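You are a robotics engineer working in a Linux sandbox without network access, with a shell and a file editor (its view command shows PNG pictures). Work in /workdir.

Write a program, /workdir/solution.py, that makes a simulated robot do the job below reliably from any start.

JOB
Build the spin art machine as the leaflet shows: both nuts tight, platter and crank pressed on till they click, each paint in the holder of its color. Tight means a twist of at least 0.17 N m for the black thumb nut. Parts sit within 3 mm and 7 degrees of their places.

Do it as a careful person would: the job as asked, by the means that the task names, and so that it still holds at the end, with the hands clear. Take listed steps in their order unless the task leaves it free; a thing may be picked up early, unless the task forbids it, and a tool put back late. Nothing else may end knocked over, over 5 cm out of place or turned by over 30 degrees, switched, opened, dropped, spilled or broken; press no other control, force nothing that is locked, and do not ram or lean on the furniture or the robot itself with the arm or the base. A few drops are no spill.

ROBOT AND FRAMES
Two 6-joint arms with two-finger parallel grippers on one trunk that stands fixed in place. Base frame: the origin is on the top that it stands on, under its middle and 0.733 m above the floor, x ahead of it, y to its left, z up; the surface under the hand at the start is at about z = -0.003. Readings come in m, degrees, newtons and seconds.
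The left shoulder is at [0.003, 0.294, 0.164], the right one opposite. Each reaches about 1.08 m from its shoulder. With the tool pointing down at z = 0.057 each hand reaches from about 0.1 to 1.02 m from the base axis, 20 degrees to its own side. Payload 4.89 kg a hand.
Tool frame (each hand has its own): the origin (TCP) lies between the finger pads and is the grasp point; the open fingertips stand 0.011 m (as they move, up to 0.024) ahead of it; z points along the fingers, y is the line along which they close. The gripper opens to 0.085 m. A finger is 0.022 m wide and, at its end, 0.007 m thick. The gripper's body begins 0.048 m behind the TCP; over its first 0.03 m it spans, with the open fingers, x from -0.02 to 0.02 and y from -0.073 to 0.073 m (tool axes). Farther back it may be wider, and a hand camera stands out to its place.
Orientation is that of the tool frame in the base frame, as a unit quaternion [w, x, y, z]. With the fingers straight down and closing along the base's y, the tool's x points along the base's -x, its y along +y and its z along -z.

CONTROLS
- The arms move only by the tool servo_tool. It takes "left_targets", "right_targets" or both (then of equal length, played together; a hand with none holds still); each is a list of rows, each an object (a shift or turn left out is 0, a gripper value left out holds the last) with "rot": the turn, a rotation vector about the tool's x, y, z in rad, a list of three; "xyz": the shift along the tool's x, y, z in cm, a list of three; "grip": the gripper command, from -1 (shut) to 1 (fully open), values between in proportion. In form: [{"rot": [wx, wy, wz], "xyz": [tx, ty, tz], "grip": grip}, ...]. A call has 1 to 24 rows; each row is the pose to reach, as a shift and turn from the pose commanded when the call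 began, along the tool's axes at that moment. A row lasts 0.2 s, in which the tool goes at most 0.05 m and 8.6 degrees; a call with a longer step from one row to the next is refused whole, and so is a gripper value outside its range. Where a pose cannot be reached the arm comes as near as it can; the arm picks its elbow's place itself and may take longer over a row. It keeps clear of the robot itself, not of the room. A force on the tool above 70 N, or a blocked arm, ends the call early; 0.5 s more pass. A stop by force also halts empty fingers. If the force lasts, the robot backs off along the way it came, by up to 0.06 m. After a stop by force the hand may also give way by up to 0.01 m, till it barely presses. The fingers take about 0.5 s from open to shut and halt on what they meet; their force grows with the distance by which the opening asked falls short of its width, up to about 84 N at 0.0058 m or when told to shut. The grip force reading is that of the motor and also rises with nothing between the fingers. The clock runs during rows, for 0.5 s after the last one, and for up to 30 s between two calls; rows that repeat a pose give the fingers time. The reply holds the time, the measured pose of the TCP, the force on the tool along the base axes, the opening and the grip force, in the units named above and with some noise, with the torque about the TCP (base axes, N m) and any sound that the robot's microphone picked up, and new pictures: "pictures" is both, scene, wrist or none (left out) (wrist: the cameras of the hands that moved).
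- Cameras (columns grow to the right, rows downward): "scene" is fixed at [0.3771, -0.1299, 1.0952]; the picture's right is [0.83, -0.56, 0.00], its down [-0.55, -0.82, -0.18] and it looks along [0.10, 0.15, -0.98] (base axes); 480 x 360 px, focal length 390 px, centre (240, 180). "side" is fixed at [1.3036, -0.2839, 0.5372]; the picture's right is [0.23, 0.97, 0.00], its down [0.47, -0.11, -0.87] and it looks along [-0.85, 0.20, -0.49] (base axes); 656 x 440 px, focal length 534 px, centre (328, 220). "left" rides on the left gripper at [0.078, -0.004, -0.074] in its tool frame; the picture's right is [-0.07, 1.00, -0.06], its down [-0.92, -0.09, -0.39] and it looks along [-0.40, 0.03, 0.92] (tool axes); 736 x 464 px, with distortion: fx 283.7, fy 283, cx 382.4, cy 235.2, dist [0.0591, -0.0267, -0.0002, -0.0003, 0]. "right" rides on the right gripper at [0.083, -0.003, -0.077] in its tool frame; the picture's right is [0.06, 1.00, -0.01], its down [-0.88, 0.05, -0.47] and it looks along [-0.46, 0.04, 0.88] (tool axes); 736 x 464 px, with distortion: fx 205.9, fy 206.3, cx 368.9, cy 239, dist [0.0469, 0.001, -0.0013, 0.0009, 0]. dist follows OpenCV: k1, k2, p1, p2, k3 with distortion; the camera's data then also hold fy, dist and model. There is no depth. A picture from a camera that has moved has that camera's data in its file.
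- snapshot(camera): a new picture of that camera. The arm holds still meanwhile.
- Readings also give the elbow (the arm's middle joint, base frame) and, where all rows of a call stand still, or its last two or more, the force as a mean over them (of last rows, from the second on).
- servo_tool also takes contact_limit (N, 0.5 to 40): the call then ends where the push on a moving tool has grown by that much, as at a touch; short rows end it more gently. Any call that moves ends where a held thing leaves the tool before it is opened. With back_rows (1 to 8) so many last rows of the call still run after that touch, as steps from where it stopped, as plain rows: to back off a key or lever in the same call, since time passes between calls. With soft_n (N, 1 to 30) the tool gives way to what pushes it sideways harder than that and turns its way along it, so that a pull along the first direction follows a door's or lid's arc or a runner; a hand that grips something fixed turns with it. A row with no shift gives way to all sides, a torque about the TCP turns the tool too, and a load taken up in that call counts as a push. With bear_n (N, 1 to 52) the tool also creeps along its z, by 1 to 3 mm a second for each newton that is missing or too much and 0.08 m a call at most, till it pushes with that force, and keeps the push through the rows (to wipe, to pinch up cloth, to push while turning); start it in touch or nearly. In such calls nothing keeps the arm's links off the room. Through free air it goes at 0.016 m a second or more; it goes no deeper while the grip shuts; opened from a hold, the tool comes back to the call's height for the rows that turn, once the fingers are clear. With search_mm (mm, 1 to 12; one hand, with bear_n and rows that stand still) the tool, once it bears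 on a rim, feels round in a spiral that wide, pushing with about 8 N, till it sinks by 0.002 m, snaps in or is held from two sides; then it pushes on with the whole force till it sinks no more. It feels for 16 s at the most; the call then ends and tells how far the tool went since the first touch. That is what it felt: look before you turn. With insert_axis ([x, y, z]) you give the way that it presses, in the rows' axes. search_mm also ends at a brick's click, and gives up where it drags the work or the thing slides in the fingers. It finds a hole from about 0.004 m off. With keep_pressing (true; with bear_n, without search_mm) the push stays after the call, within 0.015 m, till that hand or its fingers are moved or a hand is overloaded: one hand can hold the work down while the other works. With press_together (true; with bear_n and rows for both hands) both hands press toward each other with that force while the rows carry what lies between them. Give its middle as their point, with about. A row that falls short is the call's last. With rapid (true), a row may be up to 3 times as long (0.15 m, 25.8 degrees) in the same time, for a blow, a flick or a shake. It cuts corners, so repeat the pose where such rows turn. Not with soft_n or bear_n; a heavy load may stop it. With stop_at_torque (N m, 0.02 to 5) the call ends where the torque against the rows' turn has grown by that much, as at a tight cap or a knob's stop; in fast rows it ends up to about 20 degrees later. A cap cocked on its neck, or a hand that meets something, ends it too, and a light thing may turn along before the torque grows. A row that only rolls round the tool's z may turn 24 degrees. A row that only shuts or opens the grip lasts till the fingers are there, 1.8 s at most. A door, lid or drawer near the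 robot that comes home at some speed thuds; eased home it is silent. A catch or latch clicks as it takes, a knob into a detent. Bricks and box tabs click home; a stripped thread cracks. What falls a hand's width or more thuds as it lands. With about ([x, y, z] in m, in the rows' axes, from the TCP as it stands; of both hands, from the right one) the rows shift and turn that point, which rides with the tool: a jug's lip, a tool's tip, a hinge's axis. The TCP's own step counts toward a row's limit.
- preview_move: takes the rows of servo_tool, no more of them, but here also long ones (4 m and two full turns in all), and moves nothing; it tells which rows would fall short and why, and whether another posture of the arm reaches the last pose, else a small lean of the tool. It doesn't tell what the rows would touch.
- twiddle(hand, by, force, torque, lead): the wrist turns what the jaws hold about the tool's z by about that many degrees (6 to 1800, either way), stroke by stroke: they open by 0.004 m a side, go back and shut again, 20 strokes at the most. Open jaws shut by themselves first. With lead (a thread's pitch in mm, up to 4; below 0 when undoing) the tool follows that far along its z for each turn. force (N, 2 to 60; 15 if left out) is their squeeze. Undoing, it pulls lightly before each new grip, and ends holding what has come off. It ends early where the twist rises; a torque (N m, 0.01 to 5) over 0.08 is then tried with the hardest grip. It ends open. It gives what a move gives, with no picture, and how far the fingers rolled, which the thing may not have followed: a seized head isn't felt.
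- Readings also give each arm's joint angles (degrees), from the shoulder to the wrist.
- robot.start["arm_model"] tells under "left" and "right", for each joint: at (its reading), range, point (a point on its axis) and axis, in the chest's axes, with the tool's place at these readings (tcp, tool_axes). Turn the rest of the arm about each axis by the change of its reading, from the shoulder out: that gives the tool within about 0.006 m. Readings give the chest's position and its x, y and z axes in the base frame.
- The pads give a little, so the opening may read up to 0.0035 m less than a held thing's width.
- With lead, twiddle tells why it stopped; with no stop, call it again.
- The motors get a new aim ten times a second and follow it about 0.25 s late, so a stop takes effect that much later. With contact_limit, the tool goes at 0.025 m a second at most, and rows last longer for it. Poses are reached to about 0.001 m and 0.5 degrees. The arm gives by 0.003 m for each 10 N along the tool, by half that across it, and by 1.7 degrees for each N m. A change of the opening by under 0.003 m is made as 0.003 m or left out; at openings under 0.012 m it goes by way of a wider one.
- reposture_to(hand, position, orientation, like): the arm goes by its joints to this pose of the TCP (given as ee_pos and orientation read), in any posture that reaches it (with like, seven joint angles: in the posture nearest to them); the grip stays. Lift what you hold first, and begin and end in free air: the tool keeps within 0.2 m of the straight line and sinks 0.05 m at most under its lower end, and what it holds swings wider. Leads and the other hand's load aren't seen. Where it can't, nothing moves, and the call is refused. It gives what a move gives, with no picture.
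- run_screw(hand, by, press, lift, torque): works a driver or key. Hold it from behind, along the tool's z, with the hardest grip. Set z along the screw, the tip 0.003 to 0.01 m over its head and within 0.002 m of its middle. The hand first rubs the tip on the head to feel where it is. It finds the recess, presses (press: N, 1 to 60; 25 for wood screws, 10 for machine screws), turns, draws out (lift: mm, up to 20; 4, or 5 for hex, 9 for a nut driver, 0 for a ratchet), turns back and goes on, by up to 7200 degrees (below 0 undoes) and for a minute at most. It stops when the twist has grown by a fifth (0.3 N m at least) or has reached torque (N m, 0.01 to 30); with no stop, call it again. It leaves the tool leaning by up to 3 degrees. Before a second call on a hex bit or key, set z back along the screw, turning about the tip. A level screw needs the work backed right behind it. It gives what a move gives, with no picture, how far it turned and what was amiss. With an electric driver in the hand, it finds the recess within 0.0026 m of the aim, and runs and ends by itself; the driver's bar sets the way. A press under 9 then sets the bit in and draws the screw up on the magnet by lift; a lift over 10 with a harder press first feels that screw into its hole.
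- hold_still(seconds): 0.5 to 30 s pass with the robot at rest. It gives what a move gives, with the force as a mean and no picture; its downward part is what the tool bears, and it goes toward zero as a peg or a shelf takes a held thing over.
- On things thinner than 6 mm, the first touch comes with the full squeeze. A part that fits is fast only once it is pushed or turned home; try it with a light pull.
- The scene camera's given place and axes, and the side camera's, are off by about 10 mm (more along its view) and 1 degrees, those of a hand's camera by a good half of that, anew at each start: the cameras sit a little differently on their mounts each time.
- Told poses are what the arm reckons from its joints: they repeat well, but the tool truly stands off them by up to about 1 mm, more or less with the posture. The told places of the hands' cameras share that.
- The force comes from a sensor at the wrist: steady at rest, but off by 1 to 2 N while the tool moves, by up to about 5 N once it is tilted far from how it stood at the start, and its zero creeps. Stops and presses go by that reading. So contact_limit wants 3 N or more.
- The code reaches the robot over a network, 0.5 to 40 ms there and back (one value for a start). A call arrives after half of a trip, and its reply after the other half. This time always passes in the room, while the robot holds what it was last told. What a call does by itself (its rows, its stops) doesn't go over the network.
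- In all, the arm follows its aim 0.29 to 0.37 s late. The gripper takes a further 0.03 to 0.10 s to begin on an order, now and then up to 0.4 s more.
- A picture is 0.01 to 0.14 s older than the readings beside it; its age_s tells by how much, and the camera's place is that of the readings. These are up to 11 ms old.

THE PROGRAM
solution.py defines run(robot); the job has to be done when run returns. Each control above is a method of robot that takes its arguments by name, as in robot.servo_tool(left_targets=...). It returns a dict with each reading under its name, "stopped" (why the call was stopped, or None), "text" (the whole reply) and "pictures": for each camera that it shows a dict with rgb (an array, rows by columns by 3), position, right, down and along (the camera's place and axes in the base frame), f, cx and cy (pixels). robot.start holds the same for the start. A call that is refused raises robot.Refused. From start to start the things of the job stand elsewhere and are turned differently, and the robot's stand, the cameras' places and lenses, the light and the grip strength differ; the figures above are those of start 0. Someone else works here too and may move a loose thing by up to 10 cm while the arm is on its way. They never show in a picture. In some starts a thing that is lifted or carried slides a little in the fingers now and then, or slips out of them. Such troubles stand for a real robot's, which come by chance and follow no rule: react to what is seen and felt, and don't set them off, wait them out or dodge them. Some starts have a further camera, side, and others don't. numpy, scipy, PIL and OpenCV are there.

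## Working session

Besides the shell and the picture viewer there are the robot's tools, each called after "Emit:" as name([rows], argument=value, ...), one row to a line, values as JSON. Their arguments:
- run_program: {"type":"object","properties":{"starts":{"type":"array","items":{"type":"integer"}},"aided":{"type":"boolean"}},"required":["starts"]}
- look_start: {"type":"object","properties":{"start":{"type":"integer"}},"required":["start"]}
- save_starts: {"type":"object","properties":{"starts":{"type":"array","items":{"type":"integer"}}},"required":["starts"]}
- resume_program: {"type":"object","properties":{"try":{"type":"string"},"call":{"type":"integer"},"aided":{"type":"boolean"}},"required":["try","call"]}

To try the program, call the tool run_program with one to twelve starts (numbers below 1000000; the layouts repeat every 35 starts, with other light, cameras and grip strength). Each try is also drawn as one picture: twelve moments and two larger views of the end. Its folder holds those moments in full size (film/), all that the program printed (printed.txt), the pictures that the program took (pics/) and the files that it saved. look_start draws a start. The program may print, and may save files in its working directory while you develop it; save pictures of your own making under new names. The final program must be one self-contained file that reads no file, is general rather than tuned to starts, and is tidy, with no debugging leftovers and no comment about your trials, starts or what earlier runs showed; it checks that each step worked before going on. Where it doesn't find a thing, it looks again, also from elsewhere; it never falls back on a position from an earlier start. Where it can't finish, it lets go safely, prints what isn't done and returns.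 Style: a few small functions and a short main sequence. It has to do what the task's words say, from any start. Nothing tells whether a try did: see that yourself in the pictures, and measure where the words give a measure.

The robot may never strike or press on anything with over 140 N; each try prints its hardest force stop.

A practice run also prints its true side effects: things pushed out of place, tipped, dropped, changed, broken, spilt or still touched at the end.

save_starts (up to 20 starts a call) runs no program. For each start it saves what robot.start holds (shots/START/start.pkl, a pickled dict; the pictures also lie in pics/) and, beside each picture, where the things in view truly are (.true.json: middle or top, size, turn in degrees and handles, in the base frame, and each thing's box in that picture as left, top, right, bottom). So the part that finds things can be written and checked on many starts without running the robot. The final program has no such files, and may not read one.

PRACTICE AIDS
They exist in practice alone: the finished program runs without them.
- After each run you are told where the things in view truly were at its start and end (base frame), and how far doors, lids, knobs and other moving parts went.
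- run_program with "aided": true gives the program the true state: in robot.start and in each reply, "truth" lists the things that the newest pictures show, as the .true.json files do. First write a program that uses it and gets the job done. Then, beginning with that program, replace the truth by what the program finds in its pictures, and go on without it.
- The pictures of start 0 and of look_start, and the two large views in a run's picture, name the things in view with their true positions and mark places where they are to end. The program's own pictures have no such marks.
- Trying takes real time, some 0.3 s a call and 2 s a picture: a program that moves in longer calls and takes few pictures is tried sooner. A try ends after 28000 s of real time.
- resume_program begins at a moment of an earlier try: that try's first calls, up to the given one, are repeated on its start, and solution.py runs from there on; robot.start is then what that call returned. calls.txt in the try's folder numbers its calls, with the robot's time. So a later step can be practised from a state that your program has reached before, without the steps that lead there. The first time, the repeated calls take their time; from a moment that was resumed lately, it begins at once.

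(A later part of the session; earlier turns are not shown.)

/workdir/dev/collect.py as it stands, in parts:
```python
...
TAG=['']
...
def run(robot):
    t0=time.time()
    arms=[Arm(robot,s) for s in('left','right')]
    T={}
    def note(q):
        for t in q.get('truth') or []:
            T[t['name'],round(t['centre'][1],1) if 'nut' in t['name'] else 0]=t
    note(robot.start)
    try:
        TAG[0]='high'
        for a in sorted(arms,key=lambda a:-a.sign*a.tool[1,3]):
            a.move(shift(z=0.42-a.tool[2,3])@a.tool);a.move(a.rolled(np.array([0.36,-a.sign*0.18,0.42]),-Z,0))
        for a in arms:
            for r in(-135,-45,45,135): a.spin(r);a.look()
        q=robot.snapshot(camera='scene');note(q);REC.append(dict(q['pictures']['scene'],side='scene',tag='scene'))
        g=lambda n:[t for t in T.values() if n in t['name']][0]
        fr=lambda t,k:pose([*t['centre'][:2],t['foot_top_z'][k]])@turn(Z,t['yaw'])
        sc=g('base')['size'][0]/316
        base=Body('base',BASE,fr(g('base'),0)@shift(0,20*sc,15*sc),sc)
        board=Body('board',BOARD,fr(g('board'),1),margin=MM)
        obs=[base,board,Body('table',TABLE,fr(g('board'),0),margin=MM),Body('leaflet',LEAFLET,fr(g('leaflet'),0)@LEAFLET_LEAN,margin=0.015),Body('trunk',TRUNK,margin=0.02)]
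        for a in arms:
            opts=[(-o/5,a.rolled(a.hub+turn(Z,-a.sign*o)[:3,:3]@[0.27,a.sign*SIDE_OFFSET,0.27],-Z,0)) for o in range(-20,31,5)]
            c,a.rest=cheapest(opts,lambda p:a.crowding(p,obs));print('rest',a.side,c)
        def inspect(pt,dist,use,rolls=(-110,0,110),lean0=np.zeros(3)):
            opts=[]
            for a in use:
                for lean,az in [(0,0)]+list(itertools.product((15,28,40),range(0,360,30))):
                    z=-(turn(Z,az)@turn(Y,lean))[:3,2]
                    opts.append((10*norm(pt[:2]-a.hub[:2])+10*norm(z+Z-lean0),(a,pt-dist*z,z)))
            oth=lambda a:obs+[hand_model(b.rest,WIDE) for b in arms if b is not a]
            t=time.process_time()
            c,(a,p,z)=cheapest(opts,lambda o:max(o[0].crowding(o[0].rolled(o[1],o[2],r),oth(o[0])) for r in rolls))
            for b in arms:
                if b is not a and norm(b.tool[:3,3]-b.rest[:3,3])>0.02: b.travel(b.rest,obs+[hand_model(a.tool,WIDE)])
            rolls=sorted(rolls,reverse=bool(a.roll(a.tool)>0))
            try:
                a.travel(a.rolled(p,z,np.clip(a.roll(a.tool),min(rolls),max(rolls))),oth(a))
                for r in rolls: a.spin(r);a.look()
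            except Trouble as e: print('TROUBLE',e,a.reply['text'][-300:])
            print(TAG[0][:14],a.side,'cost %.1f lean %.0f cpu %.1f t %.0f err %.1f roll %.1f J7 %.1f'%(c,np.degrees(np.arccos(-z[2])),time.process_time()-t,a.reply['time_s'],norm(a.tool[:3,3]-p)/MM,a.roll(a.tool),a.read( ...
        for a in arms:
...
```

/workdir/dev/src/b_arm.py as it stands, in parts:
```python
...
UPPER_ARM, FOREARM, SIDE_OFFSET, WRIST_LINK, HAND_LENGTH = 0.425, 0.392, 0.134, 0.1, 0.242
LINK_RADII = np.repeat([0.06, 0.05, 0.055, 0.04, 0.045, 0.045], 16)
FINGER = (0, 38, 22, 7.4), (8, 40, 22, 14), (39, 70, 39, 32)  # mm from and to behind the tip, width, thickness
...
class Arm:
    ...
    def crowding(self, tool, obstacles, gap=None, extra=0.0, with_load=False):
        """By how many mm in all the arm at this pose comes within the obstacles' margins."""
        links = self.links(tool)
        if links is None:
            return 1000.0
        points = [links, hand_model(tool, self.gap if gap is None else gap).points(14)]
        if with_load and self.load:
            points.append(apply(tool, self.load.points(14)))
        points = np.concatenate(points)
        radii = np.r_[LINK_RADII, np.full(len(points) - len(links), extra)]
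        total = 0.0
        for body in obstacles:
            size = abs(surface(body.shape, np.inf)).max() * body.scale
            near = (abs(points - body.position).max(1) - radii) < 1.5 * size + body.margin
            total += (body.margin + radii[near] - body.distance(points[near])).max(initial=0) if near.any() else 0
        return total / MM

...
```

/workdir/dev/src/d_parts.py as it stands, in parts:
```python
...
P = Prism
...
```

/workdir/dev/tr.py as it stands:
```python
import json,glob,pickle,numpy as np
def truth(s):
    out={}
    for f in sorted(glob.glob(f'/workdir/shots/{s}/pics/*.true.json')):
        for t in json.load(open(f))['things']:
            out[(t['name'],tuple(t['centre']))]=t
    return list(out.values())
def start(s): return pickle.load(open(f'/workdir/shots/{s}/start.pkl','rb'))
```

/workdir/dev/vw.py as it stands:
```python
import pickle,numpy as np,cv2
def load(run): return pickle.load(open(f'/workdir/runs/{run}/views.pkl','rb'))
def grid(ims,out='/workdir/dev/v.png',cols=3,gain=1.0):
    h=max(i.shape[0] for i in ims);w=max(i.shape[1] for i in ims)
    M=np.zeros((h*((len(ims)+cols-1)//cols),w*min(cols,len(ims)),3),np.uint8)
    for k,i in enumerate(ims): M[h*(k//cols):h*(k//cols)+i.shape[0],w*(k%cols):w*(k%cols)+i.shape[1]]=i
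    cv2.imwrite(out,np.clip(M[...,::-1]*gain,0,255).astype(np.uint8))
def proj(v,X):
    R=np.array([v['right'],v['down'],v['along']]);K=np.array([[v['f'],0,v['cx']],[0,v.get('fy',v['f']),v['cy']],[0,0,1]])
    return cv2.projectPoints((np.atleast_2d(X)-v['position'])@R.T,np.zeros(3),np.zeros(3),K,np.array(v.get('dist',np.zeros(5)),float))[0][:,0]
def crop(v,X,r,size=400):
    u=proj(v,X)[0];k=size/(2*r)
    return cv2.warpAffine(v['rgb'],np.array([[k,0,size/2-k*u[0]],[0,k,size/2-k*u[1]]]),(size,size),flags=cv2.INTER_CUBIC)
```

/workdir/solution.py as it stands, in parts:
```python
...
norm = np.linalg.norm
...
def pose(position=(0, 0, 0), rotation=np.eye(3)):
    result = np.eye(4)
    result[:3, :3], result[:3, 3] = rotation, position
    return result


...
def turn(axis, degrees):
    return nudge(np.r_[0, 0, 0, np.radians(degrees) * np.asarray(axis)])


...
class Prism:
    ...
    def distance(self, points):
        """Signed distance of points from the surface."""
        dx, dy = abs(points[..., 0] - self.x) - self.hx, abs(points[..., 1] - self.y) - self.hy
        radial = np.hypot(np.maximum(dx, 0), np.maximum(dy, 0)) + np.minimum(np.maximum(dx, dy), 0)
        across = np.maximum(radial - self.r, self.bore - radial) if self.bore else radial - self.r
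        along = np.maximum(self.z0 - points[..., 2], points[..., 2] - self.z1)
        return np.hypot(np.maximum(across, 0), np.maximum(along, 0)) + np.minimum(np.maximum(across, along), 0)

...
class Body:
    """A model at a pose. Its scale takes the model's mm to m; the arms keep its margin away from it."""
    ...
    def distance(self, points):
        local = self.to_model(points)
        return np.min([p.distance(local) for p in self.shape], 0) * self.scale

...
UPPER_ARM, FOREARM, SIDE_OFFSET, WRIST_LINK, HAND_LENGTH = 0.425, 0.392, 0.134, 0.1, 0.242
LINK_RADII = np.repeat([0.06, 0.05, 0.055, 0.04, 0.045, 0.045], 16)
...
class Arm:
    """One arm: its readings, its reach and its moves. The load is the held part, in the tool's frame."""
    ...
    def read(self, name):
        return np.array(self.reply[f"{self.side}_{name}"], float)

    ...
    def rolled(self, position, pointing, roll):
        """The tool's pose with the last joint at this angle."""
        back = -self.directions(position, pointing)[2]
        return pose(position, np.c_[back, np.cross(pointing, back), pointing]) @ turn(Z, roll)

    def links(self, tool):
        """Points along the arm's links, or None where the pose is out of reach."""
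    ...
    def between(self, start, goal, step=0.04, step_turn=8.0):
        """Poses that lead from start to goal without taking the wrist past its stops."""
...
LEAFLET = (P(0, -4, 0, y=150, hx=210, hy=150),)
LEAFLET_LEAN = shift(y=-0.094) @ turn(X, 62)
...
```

View /workdir/dev/v.png

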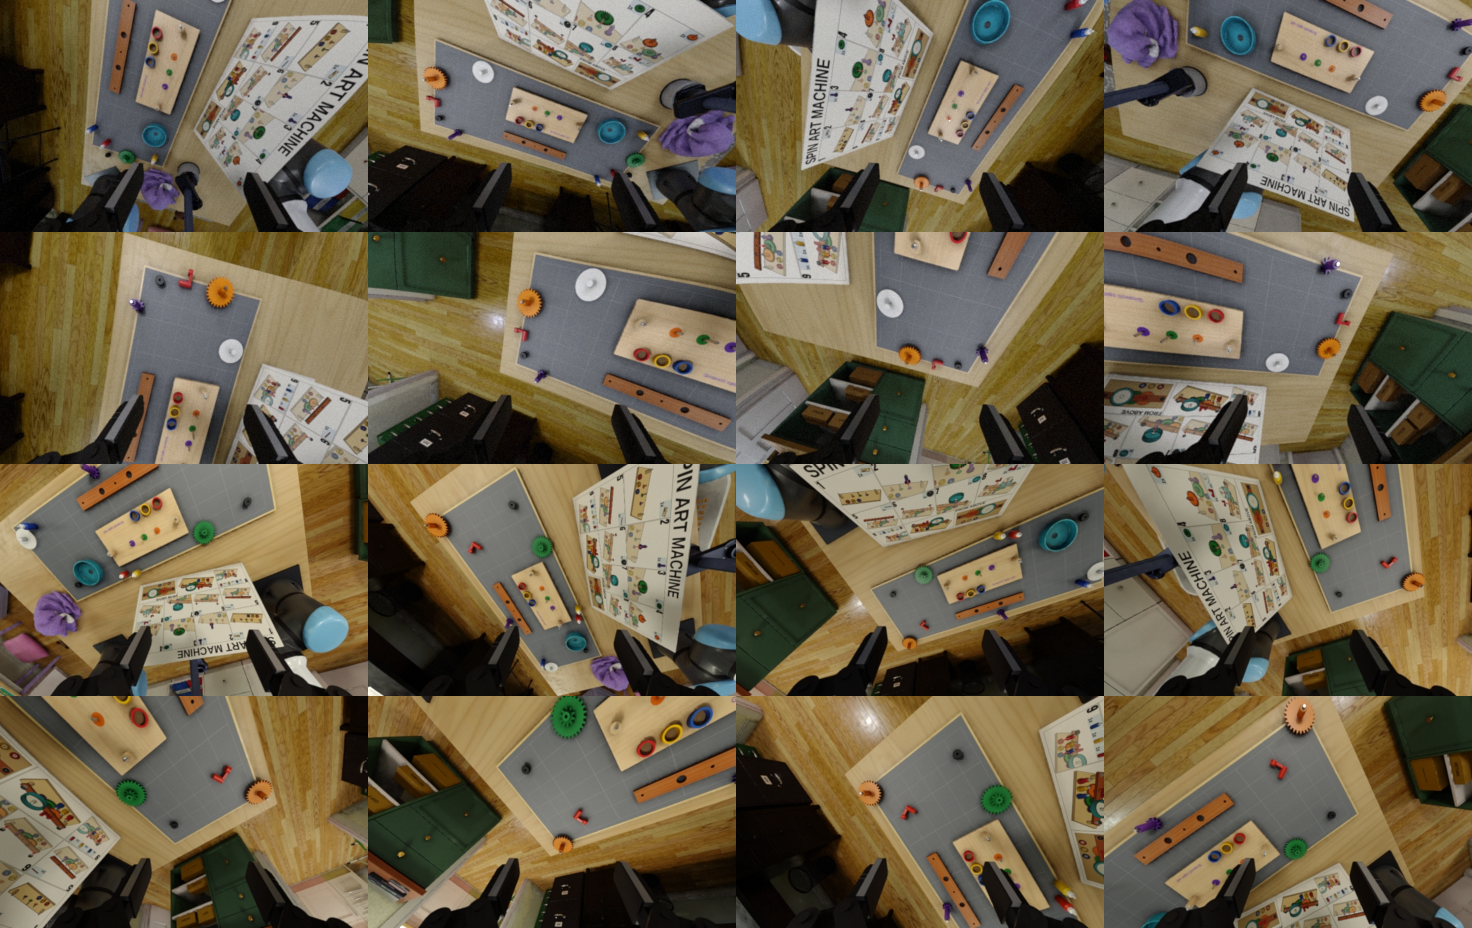

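```bash
cd /workdir/dev; python - <<'E'
from vw import *
import tr
exec(open('/workdir/solution.py').read())
for n,outs in((30,{'left':30,'right':15}),(1,{'left':30,'right':-10})):
    class R: start=tr.start(n)
    D,T=load('009_start%d'%n);t=[t for t in T if 'leaflet' in t['name']][0]
    F=pose([*t['centre'][:2],t['foot_top_z'][0]])@turn(Z,t['yaw'])
    L=Body('l',LEAFLET,F@LEAFLET_LEAN)
    for s in('left','right'):
        a=Arm(R,s);prev=None;o=[]
        c=lambda p:(L.distance(a.links(p))-LINK_RADII) if a.links(p) is not None else np.ones(1)
        print(s,'rest',[(q,int(1e3*c(a.rolled(a.hub+turn(Z,-a.sign*q)[:3,:3]@[0.27,a.sign*SIDE_OFFSET,0.27],-Z,0)).min())) for q in range(-20,31,5)])
        for d in D:
            if d['side']!=s or (prev is not None and norm(prev[:3,3]-d['tool'][:3,3])<0.01): continue
            k=c(d['tool']);o.append('%s %d@%d/%s'%(d['tag'][:6],1e3*k.min(),k.argmin(),prev is not None and int(1e3*min(c(p).min() for p in a.between(prev,d['tool'])))));prev=d['tool']
        print(n,s,*o)
ims=[]
for s in(5,19,30,25,20,27):
    t=[t for t in tr.truth(s) if 'leaflet' in t['name']][0]
    ims.append(crop(tr.start(s)['pictures']['side'],t['centre'],130,400))
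grid(ims,gain=1.4)
E
```

```text
left rest [(-20, 388), (-15, 380), (-10, 372), (-5, 367), (0, 362), (5, 359), (10, 358), (15, 358), (20, 359), (25, 363), (30, 367)]
30 left high 385@15/False cal 326@79/326 cal 318@79/318 cal 395@15/324 cal 143@95/143 survey 410@15/155 orange 295@32/295 red cr 317@27/304 black  344@25/318 purple 351@24/344 gear b 404@15/355 splash 263@95/263 yellow 286@95/263 green  394@95/289 red pa 371@15/371 blue p 366@15/366
right rest [(-20, 82), (-15, 70), (-10, 59), (-5, 49), (0, 40), (5, 32), (10, 24), (15, 17), (20, 11), (25, 6), (30, 2)]
30 right high 78@15/False cal 45@20/45 cal 85@20/47 cal 112@20/86 cal 20@20/20 survey 20@20/20 white  19@20/19
left rest [(-20, 206), (-15, 194), (-10, 183), (-5, 173), (0, 163), (5, 155), (10, 149), (15, 143), (20, 140), (25, 138), (30, 139)]
1 left high 202@15/False cal 166@24/166 cal 191@22/168 cal 157@22/157 cal 114@79/114 survey 171@15/123 orange 0@27/0 red cr 38@27/16 gear b 123@24/56 purple 102@24/102 yellow 117@79/106 red pa 132@79/118 splash 181@15/134 blue p 140@21/140 black  160@15/141 white  143@20/143
right rest [(-20, 60), (-15, 53), (-10, 46), (-5, 37), (0, 29), (5, 19), (10, 10), (15, -1), (20, -13), (25, -25), (30, -37)]
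1 right high 58@8/False cal 35@20/35 cal 44@20/35 cal 79@20/46 cal 17@20/17 survey 19@19/17 black  12@19/12 green  33@19/19
```

View /workdir/dev/v.png

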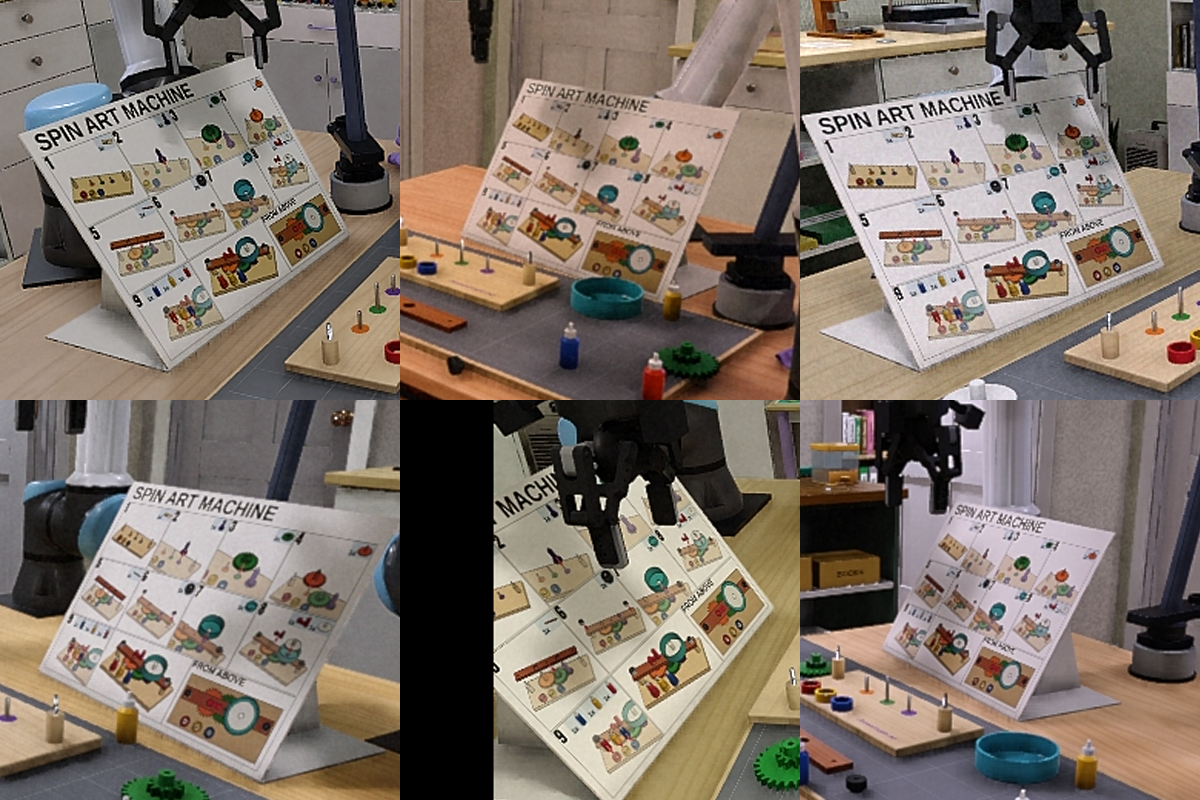

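```bash
cd /workdir/dev; python - <<'E'
p='src/b_arm.py';s=open(p).read()
s=s.replace("np.repeat([0.06, 0.05,","np.repeat([0.065, 0.05,")
s=s.replace('''        points = np.concatenate(points)
        radii = np.r_[LINK_RADII, np.full(len(points) - len(links), extra)]
        total = 0.0
''','''        own = np.r_[links[:32:3], [self.hub - 0.08 * Z]]
        total = max(0.0, 0.115 - norm(points[1][::7, None] - own, axis=2).min())
        points = np.concatenate(points)
        radii = np.r_[LINK_RADII, np.full(len(points) - len(links), extra)]
''')
open(p,'w').write(s)
p='src/d_parts.py';s=open(p).read()
s=s[:s.index('TRUNK')]+'''LEAFLET_PROP = (P(0, 0, 200, y=30, hx=175, hy=30),)
TRUNK = P(40, 0, 1200), P(60, 0, 110)
'''
open(p,'w').write(s)
p='collect.py';s=open(p).read()
s=s.replace("Body('trunk'","Body('prop',LEAFLET_PROP,fr(g('leaflet'),0),margin=0.01),Body('trunk'").replace(";print('rest',a.side,c)","").replace("            print(TAG[0][:14]","            if c>18: print(TAG[0][:14]").replace("a.reply['text'][-300:]","a.reply['text'][:200]")
s=s.replace("    note(robot.start)\n","    note(robot.start)\n    if 'side' in robot.start['pictures']: note(robot.snapshot(camera='side'))\n")
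s=s.replace("        g=lambda n","        for a in arms: note(robot.snapshot(camera=a.side))\n        g=lambda n")
open(p,'w').write(s)
E
cat src/a_geom.py src/b_arm.py src/d_parts.py collect.py > ../solution.py
```

```text
(no output)
```

Emit:
run_program(starts=[2,8,9,10,12,13,19,21,23,28,31,34], aided=true)

```text
start 2: the program ran to its end; ended at 222 s after 178 calls; force stops 0; side effects: none; picture: runs/010_start2/film.png
truly, at the start (base frame, m): spin art base middle [0.534, -0.066, 0.036], turned 86.0 degrees; purple gear middle [0.694, -0.374, 0.032], turned -94.0 degrees; green gear middle [0.436, -0.318, 0.018], turned 142.0 degrees; orange gear middle [0.461, -0.443, 0.032], turned -127.0 degrees; gear bridge middle [0.684, -0.077, 0.007], turned 85.0 degrees; splash guard middle [0.511, 0.18, 0.017], turned 10.0 degrees; red paint dropper middle [0.724, 0.243, 0.032], turned 117.0 degrees; yellow paint dropper middle [0.753, 0.026, 0.032], turned -123.0 degrees; blue paint dropper middle [0.8, 0.175, 0.002], turned -96.0 degrees; black thumb nut middle [0.731, -0.085, 0.01], turned -133.0 degrees; black thumb nut middle [0.665, 0.355, 0.01], turned 62.0 degrees; white platter middle [0.744, 0.356, 0.014], turned -14.0 degrees; red crank middle [0.691, -0.416, 0.011], turned 9.0 degrees; spin art leaflet middle [0.247, 0.04, 0.123], turned 82.0 degrees; grey work board middle [0.579, -0.069, -0.003], turned 86.0 degrees
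truly, at the end (base frame, m): spin art base middle [0.534, -0.066, 0.036], turned 86.0 degrees; purple gear middle [0.694, -0.374, 0.032], turned -94.0 degrees; green gear middle [0.436, -0.318, 0.018], turned 142.0 degrees; orange gear middle [0.461, -0.443, 0.032], turned -127.0 degrees; gear bridge middle [0.684, -0.077, 0.007], turned 85.0 degrees; splash guard middle [0.511, 0.18, 0.017], turned 10.0 degrees; red paint dropper middle [0.724, 0.243, 0.032], turned 117.0 degrees; yellow paint dropper middle [0.753, 0.026, 0.032], turned -123.0 degrees; blue paint dropper middle [0.8, 0.175, 0.002], turned -96.0 degrees; black thumb nut middle [0.731, -0.085, 0.01], turned -133.0 degrees; black thumb nut middle [0.665, 0.355, 0.01], turned 62.0 degrees; white platter middle [0.744, 0.356, 0.014], turned -14.0 degrees; red crank middle [0.691, -0.416, 0.011], turned 9.0 degrees; purple t-shirt middle [0.457, 0.512, 0.023], its own corners (two of the hem, then the upper outer ends) [[0.544, 0.512, -0.008], [0.469, 0.506, -0.008], [0.421, 0.615, -0.008], [0.508, 0.432, -0.008]], the middle of its top edge [0.372, 0.547, -0.008], 21% lying open
real 194.3634750843048

start 8: the program ran to its end; ended at 214 s after 178 calls; force stops 0; side effects: none; picture: runs/010_start8/film.png
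truly, at the start (base frame, m): spin art base middle [0.53, 0.019, 0.045], turned 96.0 degrees; purple gear middle [0.697, -0.251, 0.04], turned 165.0 degrees; green gear middle [0.436, 0.4, 0.027], turned 13.0 degrees; orange gear middle [0.665, -0.417, 0.029], turned 111.0 degrees; gear bridge middle [0.679, 0.034, 0.016], turned 95.0 degrees; splash guard middle [0.481, 0.255, 0.026], turned 142.0 degrees; red paint dropper middle [0.673, 0.35, 0.04], turned 76.0 degrees; yellow paint dropper middle [0.634, 0.46, 0.04], turned -47.0 degrees; blue paint dropper middle [0.678, 0.388, 0.04], turned 70.0 degrees; black thumb nut middle [0.781, -0.206, 0.007], turned 171.0 degrees; black thumb nut middle [0.578, 0.413, 0.019], turned -109.0 degrees; white platter middle [0.483, -0.209, 0.024], turned 53.0 degrees; red crank middle [0.727, -0.313, 0.02], turned 156.0 degrees; grey work board middle [0.574, 0.023, 0.006], turned 96.0 degrees; spin art leaflet middle [0.249, 0.026, 0.132], turned 98.0 degrees
truly, at the end (base frame, m): spin art base middle [0.53, 0.019, 0.045], turned 96.0 degrees; purple gear middle [0.697, -0.251, 0.04], turned 165.0 degrees; green gear middle [0.436, 0.4, 0.027], turned 13.0 degrees; orange gear middle [0.665, -0.417, 0.029], turned 111.0 degrees; gear bridge middle [0.679, 0.034, 0.016], turned 95.0 degrees; splash guard middle [0.481, 0.255, 0.026], turned 142.0 degrees; red paint dropper middle [0.673, 0.35, 0.04], turned 76.0 degrees; yellow paint dropper middle [0.634, 0.46, 0.04], turned -47.0 degrees; blue paint dropper middle [0.678, 0.388, 0.04], turned 70.0 degrees; black thumb nut middle [0.781, -0.206, 0.007], turned 171.0 degrees; black thumb nut middle [0.578, 0.413, 0.019], turned -109.0 degrees; white platter middle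 [0.483, -0.209, 0.024], turned 53.0 degrees; red crank middle [0.727, -0.313, 0.02], turned 156.0 degrees; purple t-shirt middle [0.359, 0.583, 0.032], its own corners (two of the hem, then the upper outer ends) [[0.446, 0.598, 0.001], [0.373, 0.579, 0.001], [0.306, 0.679, 0.001], [0.423, 0.512, 0.001]], the middle of its top edge [0.27, 0.603, 0.001], 21% lying open
real 188.40847873687744

start 9: the program ran to its end; ended at 230 s after 181 calls; force stops 0; side effects: none; picture: runs/010_start9/film.png
truly, at the start (base frame, m): spin art base middle [0.517, 0.011, 0.043], turned 89.0 degrees; purple gear middle [0.571, -0.407, 0.039], turned 177.0 degrees; green gear middle [0.482, -0.217, 0.025], turned 0.0 degrees; orange gear middle [0.543, -0.335, 0.039], turned 96.0 degrees; gear bridge middle [0.667, 0.009, 0.015], turned 88.0 degrees; splash guard middle [0.476, 0.249, 0.024], turned -158.0 degrees; red paint dropper middle [0.447, 0.374, 0.039], turned -36.0 degrees; yellow paint dropper middle [0.418, 0.153, 0.039], turned 65.0 degrees; blue paint dropper middle [0.619, 0.388, 0.039], turned 90.0 degrees; black thumb nut middle [0.748, -0.089, 0.009], turned -83.0 degrees; black thumb nut middle [0.727, 0.377, 0.017], turned -133.0 degrees; white platter middle [0.556, 0.412, 0.022], turned 44.0 degrees; red crank middle [0.727, -0.355, 0.012], turned -131.0 degrees; grey work board middle [0.562, 0.01, 0.004], turned 89.0 degrees; spin art leaflet middle [0.219, 0.064, 0.13], turned 102.0 degrees
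truly, at the end (base frame, m): spin art base middle [0.517, 0.011, 0.043], turned 89.0 degrees; purple gear middle [0.571, -0.407, 0.039], turned 177.0 degrees; green gear middle [0.482, -0.217, 0.025], turned 0.0 degrees; orange gear middle [0.543, -0.335, 0.039], turned 96.0 degrees; gear bridge middle [0.667, 0.009, 0.015], turned 88.0 degrees; splash guard middle [0.476, 0.249, 0.024], turned -158.0 degrees; red paint dropper middle [0.447, 0.374, 0.039], turned -36.0 degrees; yellow paint dropper middle [0.418, 0.153, 0.039], turned 65.0 degrees; blue paint dropper middle [0.619, 0.388, 0.039], turned 90.0 degrees; black thumb nut middle [0.748, -0.089, 0.009], turned -83.0 degrees; black thumb nut middle [0.727, 0.377, 0.017], turned -133.0 degrees; white platter middle [0.556, 0.412, 0.022], turned 44.0 degrees; red crank middle [0.727, -0.355, 0.012], turned -131.0 degrees; purple t-shirt middle [0.384, 0.561, 0.03], its own corners (two of the hem, then the upper outer ends) [[0.471, 0.569, -0.001], [0.397, 0.555, -0.001], [0.338, 0.66, -0.001], [0.442, 0.485, -0.001]], the middle of its top edge [0.296, 0.587, -0.001], 21% lying open; grey work board middle [0.562, 0.01, 0.004], turned 89.0 degrees; spin art leaflet middle [0.219, 0.064, 0.13], turned 102.0 degrees
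real 200.76635003089905

start 10: the program ran to its end; ended at 214 s after 178 calls; force stops 0; side effects: none; picture: runs/010_start10/film.png
truly, at the start (base frame, m): spin art base middle [0.502, -0.007, 0.037], turned 88.0 degrees; purple gear middle [0.639, -0.311, 0.032], turned -167.0 degrees; green gear middle [0.485, 0.361, 0.018], turned -179.0 degrees; orange gear middle [0.439, -0.426, 0.032], turned -97.0 degrees; gear bridge middle [0.652, -0.011, 0.008], turned 87.0 degrees; splash guard middle [0.673, 0.404, 0.018], turned -86.0 degrees; red paint dropper middle [0.441, 0.188, 0.032], turned 58.0 degrees; yellow paint dropper middle [0.691, 0.307, 0.032], turned -77.0 degrees; blue paint dropper middle [0.443, 0.254, 0.032], turned -53.0 degrees; black thumb nut middle [0.453, -0.198, 0.011], turned -5.0 degrees; black thumb nut middle [0.473, 0.284, 0.011], turned -3.0 degrees; white platter middle [0.429, -0.317, 0.016], turned -18.0 degrees; red crank middle [0.717, -0.385, 0.006], turned 78.0 degrees; grey work board middle [0.547, -0.008, -0.003], turned 88.0 degrees; spin art leaflet middle [0.233, -0.015, 0.123], turned 81.0 degrees
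truly, at the end (base frame, m): spin art base middle [0.502, -0.007, 0.037], turned 88.0 degrees; purple gear middle [0.639, -0.311, 0.032], turned -167.0 degrees; green gear middle [0.485, 0.361, 0.018], turned -179.0 degrees; orange gear middle [0.439, -0.426, 0.032], turned -97.0 degrees; gear bridge middle [0.652, -0.011, 0.008], turned 87.0 degrees; splash guard middle [0.673, 0.404, 0.018], turned -86.0 degrees; red paint dropper middle [0.441, 0.188, 0.032], turned 58.0 degrees; yellow paint dropper middle [0.691, 0.307, 0.032], turned -77.0 degrees; blue paint dropper middle [0.443, 0.254, 0.032], turned -53.0 degrees; black thumb nut middle [0.453, -0.198, 0.011], turned -5.0 degrees; black thumb nut middle [0.473, 0.284, 0.011], turned -3.0 degrees; white platter middle [0.429, -0.317, 0.016], turned -18.0 degrees; red crank middle [0.717, -0.385, 0.006], turned 78.0 degrees; purple t-shirt middle [0.387, 0.569, 0.023], its own corners (two of the hem, then the upper outer ends) [[0.474, 0.575, -0.008], [0.4, 0.563, -0.008], [0.343, 0.669, -0.008], [0.444, 0.492, -0.008]], the middle of its top edge [0.3, 0.597, -0.007], 21% lying open
real 193.46664714813232

start 12: the program ran to its end; ended at 218 s after 177 calls; force stops 0; side effects: none; picture: runs/010_start12/film.png
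truly, at the start (base frame, m): spin art base middle [0.528, 0.032, 0.036], turned 93.0 degrees; purple gear middle [0.525, -0.358, 0.032], turned -96.0 degrees; green gear middle [0.742, -0.285, 0.017], turned 126.0 degrees; orange gear middle [0.427, -0.199, 0.032], turned 99.0 degrees; gear bridge middle [0.678, 0.04, 0.007], turned 92.0 degrees; splash guard middle [0.475, 0.266, 0.017], turned 127.0 degrees; red paint dropper middle [0.746, 0.236, 0.02], turned -39.0 degrees; yellow paint dropper middle [0.534, 0.476, 0.02], turned 152.0 degrees; blue paint dropper middle [0.656, 0.372, 0.032], turned -21.0 degrees; black thumb nut middle [0.487, -0.299, 0.01], turned -23.0 degrees; black thumb nut middle [0.764, 0.156, 0.002], turned 84.0 degrees; white platter middle [0.465, 0.387, 0.015], turned -139.0 degrees; red crank middle [0.701, -0.358, 0.011], turned -148.0 degrees; grey work board middle [0.573, 0.035, -0.004], turned 93.0 degrees; spin art leaflet middle [0.226, 0.016, 0.123], turned 85.0 degrees
truly, at the end (base frame, m): spin art base middle [0.528, 0.032, 0.036], turned 93.0 degrees; purple gear middle [0.525, -0.358, 0.032], turned -96.0 degrees; green gear middle [0.742, -0.285, 0.017], turned 126.0 degrees; orange gear middle [0.427, -0.199, 0.032], turned 99.0 degrees; gear bridge middle [0.678, 0.04, 0.007], turned 92.0 degrees; splash guard middle [0.475, 0.266, 0.017], turned 127.0 degrees; red paint dropper middle [0.746, 0.236, 0.02], turned -39.0 degrees; yellow paint dropper middle [0.534, 0.476, 0.02], turned 152.0 degrees; blue paint dropper middle [0.656, 0.372, 0.032], turned -21.0 degrees; black thumb nut middle [0.487, -0.299, 0.01], turned -23.0 degrees; black thumb nut middle [0.764, 0.156, 0.002], turned 84.0 degrees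; white platter middle [0.465, 0.387, 0.015], turned -139.0 degrees; red crank middle [0.701, -0.358, 0.011], turned -148.0 degrees; purple t-shirt middle [0.36, 0.588, 0.023], its own corners (two of the hem, then the upper outer ends) [[0.447, 0.602, -0.008], [0.373, 0.584, -0.008], [0.308, 0.685, -0.009], [0.423, 0.517, -0.009]], the middle of its top edge [0.271, 0.609, -0.008], 21% lying open
real 191.0143585205078

start 13: the program ran to its end; ended at 217 s after 179 calls; force stops 0; side effects: none; picture: runs/010_start13/film.png
truly, at the start (base frame, m): spin art base middle [0.506, -0.056, 0.039], turned 91.0 degrees; purple gear middle [0.715, -0.327, 0.035], turned 84.0 degrees; green gear middle [0.567, 0.33, 0.02], turned 11.0 degrees; orange gear middle [0.47, -0.405, 0.035], turned 46.0 degrees; gear bridge middle [0.656, -0.053, 0.01], turned 90.0 degrees; splash guard middle [0.47, 0.236, 0.02], turned -57.0 degrees; red paint dropper middle [0.41, 0.317, 0.035], turned 38.0 degrees; yellow paint dropper middle [0.339, 0.082, 0.005], turned -86.0 degrees; blue paint dropper middle [0.636, 0.356, 0.035], turned 120.0 degrees; black thumb nut middle [0.674, -0.374, 0.013], turned -123.0 degrees; black thumb nut middle [0.726, 0.293, 0.001], turned 59.0 degrees; white platter middle [0.397, -0.262, 0.018], turned -143.0 degrees; red crank middle [0.641, -0.468, 0.013], turned 76.0 degrees; grey work board middle [0.551, -0.055, -0.001], turned 91.0 degrees; spin art leaflet middle [0.208, 0.005, 0.126], turned 87.0 degrees
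truly, at the end (base frame, m): spin art base middle [0.506, -0.056, 0.039], turned 91.0 degrees; purple gear middle [0.715, -0.327, 0.035], turned 84.0 degrees; green gear middle [0.567, 0.33, 0.02], turned 11.0 degrees; orange gear middle [0.47, -0.405, 0.035], turned 46.0 degrees; gear bridge middle [0.656, -0.053, 0.01], turned 90.0 degrees; splash guard middle [0.47, 0.236, 0.02], turned -57.0 degrees; red paint dropper middle [0.41, 0.317, 0.035], turned 38.0 degrees; yellow paint dropper middle [0.339, 0.082, 0.005], turned -86.0 degrees; blue paint dropper middle [0.636, 0.356, 0.035], turned 120.0 degrees; black thumb nut middle [0.674, -0.374, 0.013], turned -123.0 degrees; black thumb nut middle [0.726, 0.293, 0.001], turned 59.0 degrees; white platter middle [0.397, -0.262, 0.018], turned -143.0 degrees; red crank middle [0.641, -0.468, 0.013], turned 76.0 degrees; purple t-shirt middle [0.355, 0.495, 0.025], its own corners (two of the hem, then the upper outer ends) [[0.442, 0.505, -0.006], [0.368, 0.49, -0.006], [0.307, 0.593, -0.006], [0.415, 0.421, -0.006]], the middle of its top edge [0.267, 0.52, -0.005], 21% lying open; grey work board middle [0.551, -0.055, -0.001], turned 91.0 degrees
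real 193.60560774803162

start 19: the program ran to its end; ended at 233 s after 177 calls; force stops 0; side effects: none; picture: runs/010_start19/film.png
truly, at the start (base frame, m): spin art base middle [0.413, -0.123, 0.037], turned 137.0 degrees; purple gear middle [0.537, 0.043, 0.033], turned 36.0 degrees; green gear middle [0.146, 0.187, 0.02], turned 168.0 degrees; orange gear middle [0.684, -0.338, 0.033], turned 144.0 degrees; gear bridge middle [0.516, -0.014, 0.01], turned 136.0 degrees; splash guard middle [0.205, 0.003, 0.019], turned 40.0 degrees; red paint dropper middle [0.206, 0.273, 0.033], turned -124.0 degrees; yellow paint dropper middle [0.125, 0.041, 0.033], turned -175.0 degrees; blue paint dropper middle [0.286, 0.19, 0.033], turned 96.0 degrees; black thumb nut middle [0.77, -0.194, 0.013], turned 116.0 degrees; black thumb nut middle [0.421, 0.187, 0.005], turned 113.0 degrees; white platter middle [0.531, -0.391, 0.017], turned 171.0 degrees; red crank middle [0.757, -0.38, 0.011], turned 125.0 degrees; spin art leaflet middle [0.183, -0.245, 0.126], turned 130.0 degrees; grey work board middle [0.444, -0.09, -0.001], turned 137.0 degrees
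truly, at the end (base frame, m): spin art base middle [0.413, -0.123, 0.037], turned 137.0 degrees; purple gear middle [0.537, 0.043, 0.033], turned 36.0 degrees; green gear middle [0.146, 0.187, 0.02], turned 168.0 degrees; orange gear middle [0.684, -0.338, 0.033], turned 144.0 degrees; gear bridge middle [0.516, -0.014, 0.01], turned 136.0 degrees; splash guard middle [0.205, 0.003, 0.019], turned 40.0 degrees; red paint dropper middle [0.206, 0.273, 0.033], turned -124.0 degrees; yellow paint dropper middle [0.125, 0.041, 0.033], turned -175.0 degrees; blue paint dropper middle [0.286, 0.19, 0.033], turned 96.0 degrees; black thumb nut middle [0.77, -0.194, 0.013], turned 116.0 degrees; black thumb nut middle [0.421, 0.187, 0.005], turned 113.0 degrees; white platter middle [0.531, -0.391, 0.017], turned 171.0 degrees; red crank middle [0.757, -0.38, 0.011], turned 125.0 degrees; purple t-shirt middle [-0.093, 0.164, 0.026], its own corners (two of the hem, then the upper outer ends) [[-0.039, 0.233, -0.006], [-0.08, 0.17, -0.005], [-0.197, 0.198, -0.006], [0.002, 0.155, -0.006]], the middle of its top edge [-0.172, 0.117, -0.005], 21% lying open; spin art leaflet middle [0.183, -0.245, 0.126], turned 130.0 degrees; grey work board middle [0.444, -0.09, -0.001], turned 137.0 degrees
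TROUBLE the left arm was stopped: out of reach time_s: 54.3
left_ee_pos: [0.3766, -0.1263, 0.1498]
left_orientation: [0.139, -0.027, 0.99, 0.008]
left_wrist_force: [-0.4, 0.3, -0.3]
left_moment: [0.01, -0.05, -0.01]
left_finger_gap: 0.0853
left_gr
real 207.06755423545837

start 21: the program ran to its end; ended at 219 s after 178 calls; force stops 0; side effects: none; picture: runs/010_start21/film.png
truly, at the start (base frame, m): spin art base middle [0.487, -0.028, 0.037], turned 83.0 degrees; purple gear middle [0.594, -0.338, 0.033], turned 156.0 degrees; green gear middle [0.367, -0.338, 0.019], turned 52.0 degrees; orange gear middle [0.614, -0.45, 0.033], turned -77.0 degrees; gear bridge middle [0.636, -0.046, 0.009], turned 82.0 degrees; splash guard middle [0.465, 0.215, 0.019], turned -140.0 degrees; red paint dropper middle [0.591, 0.371, 0.033], turned -52.0 degrees; yellow paint dropper middle [0.728, 0.335, 0.033], turned -106.0 degrees; blue paint dropper middle [0.77, 0.071, 0.004], turned 82.0 degrees; black thumb nut middle [0.578, -0.218, 0.012], turned 117.0 degrees; black thumb nut middle [0.663, 0.357, 0.012], turned -96.0 degrees; white platter middle [0.487, 0.37, 0.017], turned 19.0 degrees; red crank middle [0.703, -0.142, 0.009], turned -99.0 degrees; grey work board middle [0.531, -0.034, -0.002], turned 83.0 degrees; spin art leaflet middle [0.238, 0.029, 0.125], turned 80.0 degrees
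truly, at the end (base frame, m): spin art base middle [0.487, -0.028, 0.037], turned 83.0 degrees; purple gear middle [0.594, -0.338, 0.033], turned 156.0 degrees; green gear middle [0.367, -0.338, 0.019], turned 52.0 degrees; orange gear middle [0.614, -0.45, 0.033], turned -77.0 degrees; gear bridge middle [0.636, -0.046, 0.009], turned 82.0 degrees; splash guard middle [0.465, 0.215, 0.019], turned -140.0 degrees; red paint dropper middle [0.591, 0.371, 0.033], turned -52.0 degrees; yellow paint dropper middle [0.728, 0.335, 0.033], turned -106.0 degrees; blue paint dropper middle [0.77, 0.071, 0.004], turned 82.0 degrees; black thumb nut middle [0.578, -0.218, 0.012], turned 117.0 degrees; black thumb nut middle [0.663, 0.357, 0.012], turned -96.0 degrees; white platter middle [0.487, 0.37, 0.017], turned 19.0 degrees; red crank middle [0.703, -0.142, 0.009], turned -99.0 degrees; purple t-shirt middle [0.437, 0.539, 0.025], its own corners (two of the hem, then the upper outer ends) [[0.525, 0.537, -0.006], [0.45, 0.532, -0.006], [0.403, 0.643, -0.007], [0.487, 0.457, -0.007]], the middle of its top edge [0.353, 0.575, -0.006], 21% lying open; grey work board middle [0.531, -0.034, -0.002], turned 83.0 degrees
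real 193.3719401359558

start 23: the program ran to its end; ended at 222 s after 177 calls; force stops 0; side effects: none; picture: runs/010_start23/film.png
truly, at the start (base frame, m): spin art base middle [0.446, 0.026, 0.035], turned -89.0 degrees; purple gear middle [0.707, 0.044, 0.031], turned 174.0 degrees; green gear middle [0.429, -0.202, 0.017], turned -149.0 degrees; orange gear middle [0.531, -0.421, 0.02], turned 15.0 degrees; gear bridge middle [0.648, 0.031, 0.007], turned 91.0 degrees; splash guard middle [0.447, 0.296, 0.017], turned -99.0 degrees; red paint dropper middle [0.605, 0.38, 0.031], turned 146.0 degrees; yellow paint dropper middle [0.704, 0.148, 0.031], turned 19.0 degrees; blue paint dropper middle [0.618, 0.305, 0.031], turned 92.0 degrees; black thumb nut middle [0.711, -0.289, 0.01], turned -158.0 degrees; black thumb nut middle [0.502, 0.483, -0.002], turned 120.0 degrees; white platter middle [0.686, 0.387, 0.015], turned 58.0 degrees; red crank middle [0.721, -0.131, 0.01], turned 125.0 degrees; grey work board middle [0.543, 0.027, -0.004], turned 92.0 degrees; spin art leaflet middle [0.193, -0.018, 0.123], turned 97.0 degrees
truly, at the end (base frame, m): spin art base middle [0.446, 0.026, 0.035], turned -89.0 degrees; purple gear middle [0.707, 0.044, 0.031], turned 174.0 degrees; green gear middle [0.429, -0.202, 0.017], turned -149.0 degrees; orange gear middle [0.531, -0.421, 0.02], turned 15.0 degrees; gear bridge middle [0.648, 0.031, 0.007], turned 91.0 degrees; splash guard middle [0.447, 0.296, 0.017], turned -99.0 degrees; red paint dropper middle [0.605, 0.38, 0.031], turned 146.0 degrees; yellow paint dropper middle [0.704, 0.148, 0.031], turned 19.0 degrees; blue paint dropper middle [0.618, 0.305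, 0.031], turned 92.0 degrees; black thumb nut middle [0.711, -0.289, 0.01], turned -158.0 degrees; black thumb nut middle [0.502, 0.483, -0.002], turned 120.0 degrees; white platter middle [0.686, 0.387, 0.015], turned 58.0 degrees; red crank middle [0.721, -0.131, 0.01], turned 125.0 degrees; purple t-shirt middle [0.339, 0.584, 0.023], its own corners (two of the hem, then the upper outer ends) [[0.426, 0.596, -0.008], [0.352, 0.579, -0.008], [0.289, 0.681, -0.009], [0.401, 0.511, -0.009]], the middle of its top edge [0.25, 0.607, -0.008], 21% lying open
real 195.06338453292847

start 28: the program ran to its end; ended at 211 s after 177 calls; force stops 0; side effects: none; picture: runs/010_start28/film.png
truly, at the start (base frame, m): spin art base middle [0.525, -0.046, 0.043], turned 85.0 degrees; purple gear middle [0.625, -0.444, 0.039], turned -102.0 degrees; green gear middle [0.411, -0.314, 0.025], turned 38.0 degrees; orange gear middle [0.412, -0.424, 0.039], turned -68.0 degrees; gear bridge middle [0.675, -0.06, 0.015], turned 84.0 degrees; splash guard middle [0.534, 0.188, 0.025], turned -67.0 degrees; red paint dropper middle [0.562, 0.282, 0.039], turned 97.0 degrees; yellow paint dropper middle [0.577, 0.321, 0.039], turned -68.0 degrees; blue paint dropper middle [0.799, 0.108, 0.01], turned 96.0 degrees; black thumb nut middle [0.639, -0.35, 0.018], turned 50.0 degrees; black thumb nut middle [0.461, 0.328, 0.018], turned -96.0 degrees; white platter middle [0.669, 0.369, 0.023], turned 25.0 degrees; red crank middle [0.727, -0.358, 0.013], turned 20.0 degrees; spin art leaflet middle [0.262, 0.03, 0.131], turned 87.0 degrees; grey work board middle [0.57, -0.05, 0.005], turned 85.0 degrees
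truly, at the end (base frame, m): spin art base middle [0.525, -0.046, 0.043], turned 85.0 degrees; purple gear middle [0.625, -0.444, 0.039], turned -102.0 degrees; green gear middle [0.411, -0.314, 0.025], turned 38.0 degrees; orange gear middle [0.412, -0.424, 0.039], turned -68.0 degrees; gear bridge middle [0.675, -0.06, 0.015], turned 84.0 degrees; splash guard middle [0.534, 0.188, 0.025], turned -67.0 degrees; red paint dropper middle [0.562, 0.282, 0.039], turned 97.0 degrees; yellow paint dropper middle [0.577, 0.321, 0.039], turned -68.0 degrees; blue paint dropper middle [0.799, 0.108, 0.01], turned 96.0 degrees; black thumb nut middle [0.639, -0.35, 0.018], turned 50.0 degrees; black thumb nut middle [0.461, 0.328, 0.018], turned -96.0 degrees; white platter middle [0.669, 0.369, 0.023], turned 25.0 degrees; red crank middle [0.727, -0.358, 0.013], turned 20.0 degrees; purple t-shirt middle [0.45, 0.546, 0.031], its own corners (two of the hem, then the upper outer ends) [[0.538, 0.546, 0.0], [0.463, 0.539, 0.0], [0.414, 0.649, 0.0], [0.501, 0.465, 0.0]], the middle of its top edge [0.365, 0.58, 0.0], 21% lying open
real 186.37937760353088

start 31: the program ran to its end; ended at 215 s after 178 calls; force stops 0; side effects: none; picture: runs/010_start31/film.png
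truly, at the start (base frame, m): spin art base middle [0.51, 0.036, 0.04], turned 94.0 degrees; purple gear middle [0.733, -0.257, 0.035], turned 93.0 degrees; green gear middle [0.474, -0.242, 0.022], turned 130.0 degrees; orange gear middle [0.637, -0.378, 0.035], turned 177.0 degrees; gear bridge middle [0.66, 0.047, 0.012], turned 93.0 degrees; splash guard middle [0.455, 0.263, 0.022], turned 155.0 degrees; red paint dropper middle [0.394, 0.179, 0.035], turned -48.0 degrees; yellow paint dropper middle [0.656, 0.434, 0.035], turned 148.0 degrees; blue paint dropper middle [0.706, 0.243, 0.035], turned -98.0 degrees; black thumb nut middle [0.587, -0.184, 0.015], turned 94.0 degrees; black thumb nut middle [0.361, 0.228, 0.006], turned -68.0 degrees; white platter middle [0.5, 0.423, 0.02], turned -84.0 degrees; red crank middle [0.704, -0.219, 0.016], turned -176.0 degrees; grey work board middle [0.555, 0.039, 0.002], turned 94.0 degrees; spin art leaflet middle [0.231, -0.058, 0.128], turned 101.0 degrees
truly, at the end (base frame, m): spin art base middle [0.51, 0.036, 0.04], turned 94.0 degrees; purple gear middle [0.733, -0.257, 0.035], turned 93.0 degrees; green gear middle [0.474, -0.242, 0.022], turned 130.0 degrees; orange gear middle [0.637, -0.378, 0.035], turned 177.0 degrees; gear bridge middle [0.66, 0.047, 0.012], turned 93.0 degrees; splash guard middle [0.455, 0.263, 0.022], turned 155.0 degrees; red paint dropper middle [0.394, 0.179, 0.035], turned -48.0 degrees; yellow paint dropper middle [0.656, 0.434, 0.035], turned 148.0 degrees; blue paint dropper middle [0.706, 0.243, 0.035], turned -98.0 degrees; black thumb nut middle [0.587, -0.184, 0.015], turned 94.0 degrees; black thumb nut middle [0.361, 0.228, 0.006], turned -68.0 degrees;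 white platter middle [0.5, 0.423, 0.02], turned -84.0 degrees; red crank middle [0.704, -0.219, 0.016], turned -176.0 degrees; purple t-shirt middle [0.332, 0.588, 0.028], its own corners (two of the hem, then the upper outer ends) [[0.418, 0.603, -0.003], [0.345, 0.584, -0.003], [0.278, 0.684, -0.003], [0.396, 0.518, -0.003]], the middle of its top edge [0.242, 0.608, -0.003], 21% lying open; grey work board middle [0.555, 0.039, 0.002], turned 94.0 degrees
real 193.54141902923584

start 34: the program ran to its end; ended at 222 s after 181 calls; force stops 0; side effects: none; picture: runs/010_start34/film.png
truly, at the start (base frame, m): spin art base middle [0.491, -0.008, 0.037], turned 89.0 degrees; purple gear middle [0.645, -0.32, 0.032], turned 75.0 degrees; green gear middle [0.405, -0.35, 0.019], turned 127.0 degrees; orange gear middle [0.501, -0.456, 0.021], turned -133.0 degrees; gear bridge middle [0.641, -0.01, 0.009], turned 88.0 degrees; splash guard middle [0.452, 0.231, 0.019], turned 37.0 degrees; red paint dropper middle [0.412, 0.369, 0.032], turned 11.0 degrees; yellow paint dropper middle [0.644, 0.306, 0.032], turned -142.0 degrees; blue paint dropper middle [0.396, 0.086, 0.032], turned 94.0 degrees; black thumb nut middle [0.632, -0.377, 0.012], turned -135.0 degrees; black thumb nut middle [0.723, 0.358, 0.002], turned -100.0 degrees; white platter middle [0.582, 0.447, 0.012], turned -122.0 degrees; red crank middle [0.4, -0.262, 0.012], turned -179.0 degrees; grey work board middle [0.536, -0.008, -0.001], turned 89.0 degrees; spin art leaflet middle [0.191, -0.055, 0.125], turned 96.0 degrees
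truly, at the end (base frame, m): spin art base middle [0.491, -0.008, 0.037], turned 89.0 degrees; purple gear middle [0.645, -0.32, 0.032], turned 75.0 degrees; green gear middle [0.405, -0.35, 0.019], turned 127.0 degrees; orange gear middle [0.501, -0.456, 0.021], turned -133.0 degrees; gear bridge middle [0.641, -0.01, 0.009], turned 88.0 degrees; splash guard middle [0.452, 0.231, 0.019], turned 37.0 degrees; red paint dropper middle [0.412, 0.369, 0.032], turned 11.0 degrees; yellow paint dropper middle [0.644, 0.306, 0.032], turned -142.0 degrees; blue paint dropper middle [0.396, 0.086, 0.032], turned 94.0 degrees; black thumb nut middle [0.632, -0.377, 0.012], turned -135.0 degrees; black thumb nut middle [0.723, 0.358, 0.002], turned -100.0 degrees; white platter middle [0.582, 0.447, 0.012], turned -122.0 degrees; red crank middle [0.4, -0.262, 0.012], turned -179.0 degrees; purple t-shirt middle [0.379, 0.565, 0.025], its own corners (two of the hem, then the upper outer ends) [[0.467, 0.57, -0.006], [0.392, 0.56, -0.006], [0.338, 0.667, -0.006], [0.435, 0.488, -0.006]], the middle of its top edge [0.293, 0.596, -0.006], 21% lying open
real 193.0304741859436
```

```bash
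cd /workdir/runs; ls 010*/views.pkl | wc -l; grep -n "54\.\|53\.\|52\." 010_start19/calls.txt | head -5 | cut -c1-400; ls 010_start19; cd ../dev; python - <<'E'
from vw import *
import tr
exec(open('/workdir/solution.py').read())
class R: start=tr.start(19)
D,T=load('010_start19');a=Arm(R,'left')
for d in D[9:20]: print(d['tag'],d['tool'][:3,3].round(3),d['tool'][:3,2].round(2),a.links(d['tool'])[[79,95]].round(2).tolist())
E
```

```text
12
45:45 54.3 s servo_tool
116:116 152.2 s servo_tool
117:117 152.2 s snapshot
118:118 154.3 s servo_tool
119:119 154.3 s snapshot
calls.txt
film
film.png
pics
printed.txt
solution.py
views.pkl
cal [ 0.467 -0.174  0.189] [ 0. -0. -1.] [[0.4, -0.1, 0.43], [0.47, -0.17, 0.43]]
cal [ 0.467 -0.174  0.189] [ 0.  0. -1.] [[0.39, -0.1, 0.43], [0.47, -0.17, 0.43]]
cal [ 0.467 -0.174  0.19 ] [ 0.  0. -1.] [[0.4, -0.1, 0.43], [0.47, -0.17, 0.43]]
cal [ 0.358 -0.072  0.188] [ 0.  0. -1.] [[0.29, -0.0, 0.43], [0.36, -0.07, 0.43]]
cal [ 0.358 -0.072  0.188] [-0.  0. -1.] [[0.29, -0.0, 0.43], [0.36, -0.07, 0.43]]
cal [ 0.358 -0.072  0.188] [-0.  0. -1.] [[0.29, -0.0, 0.43], [0.36, -0.07, 0.43]]
cal [ 0.451 -0.058  0.161] [-0.23 -0.41 -0.88] [[0.42, 0.09, 0.38], [0.51, 0.04, 0.37]]
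cal [ 0.451 -0.057  0.161] [-0.24 -0.41 -0.88] [[0.42, 0.09, 0.38], [0.51, 0.04, 0.37]]
survey [0.225 0.114 0.304] [-0.01 -0.   -1.  ] [[0.15, 0.18, 0.55], [0.23, 0.11, 0.55]]
survey [0.225 0.114 0.304] [-0.01 -0.   -1.  ] [[0.15, 0.18, 0.55], [0.23, 0.11, 0.55]]
survey [0.225 0.115 0.304] [-0. -0. -1.] [[0.15, 0.18, 0.55], [0.23, 0.12, 0.55]]
```

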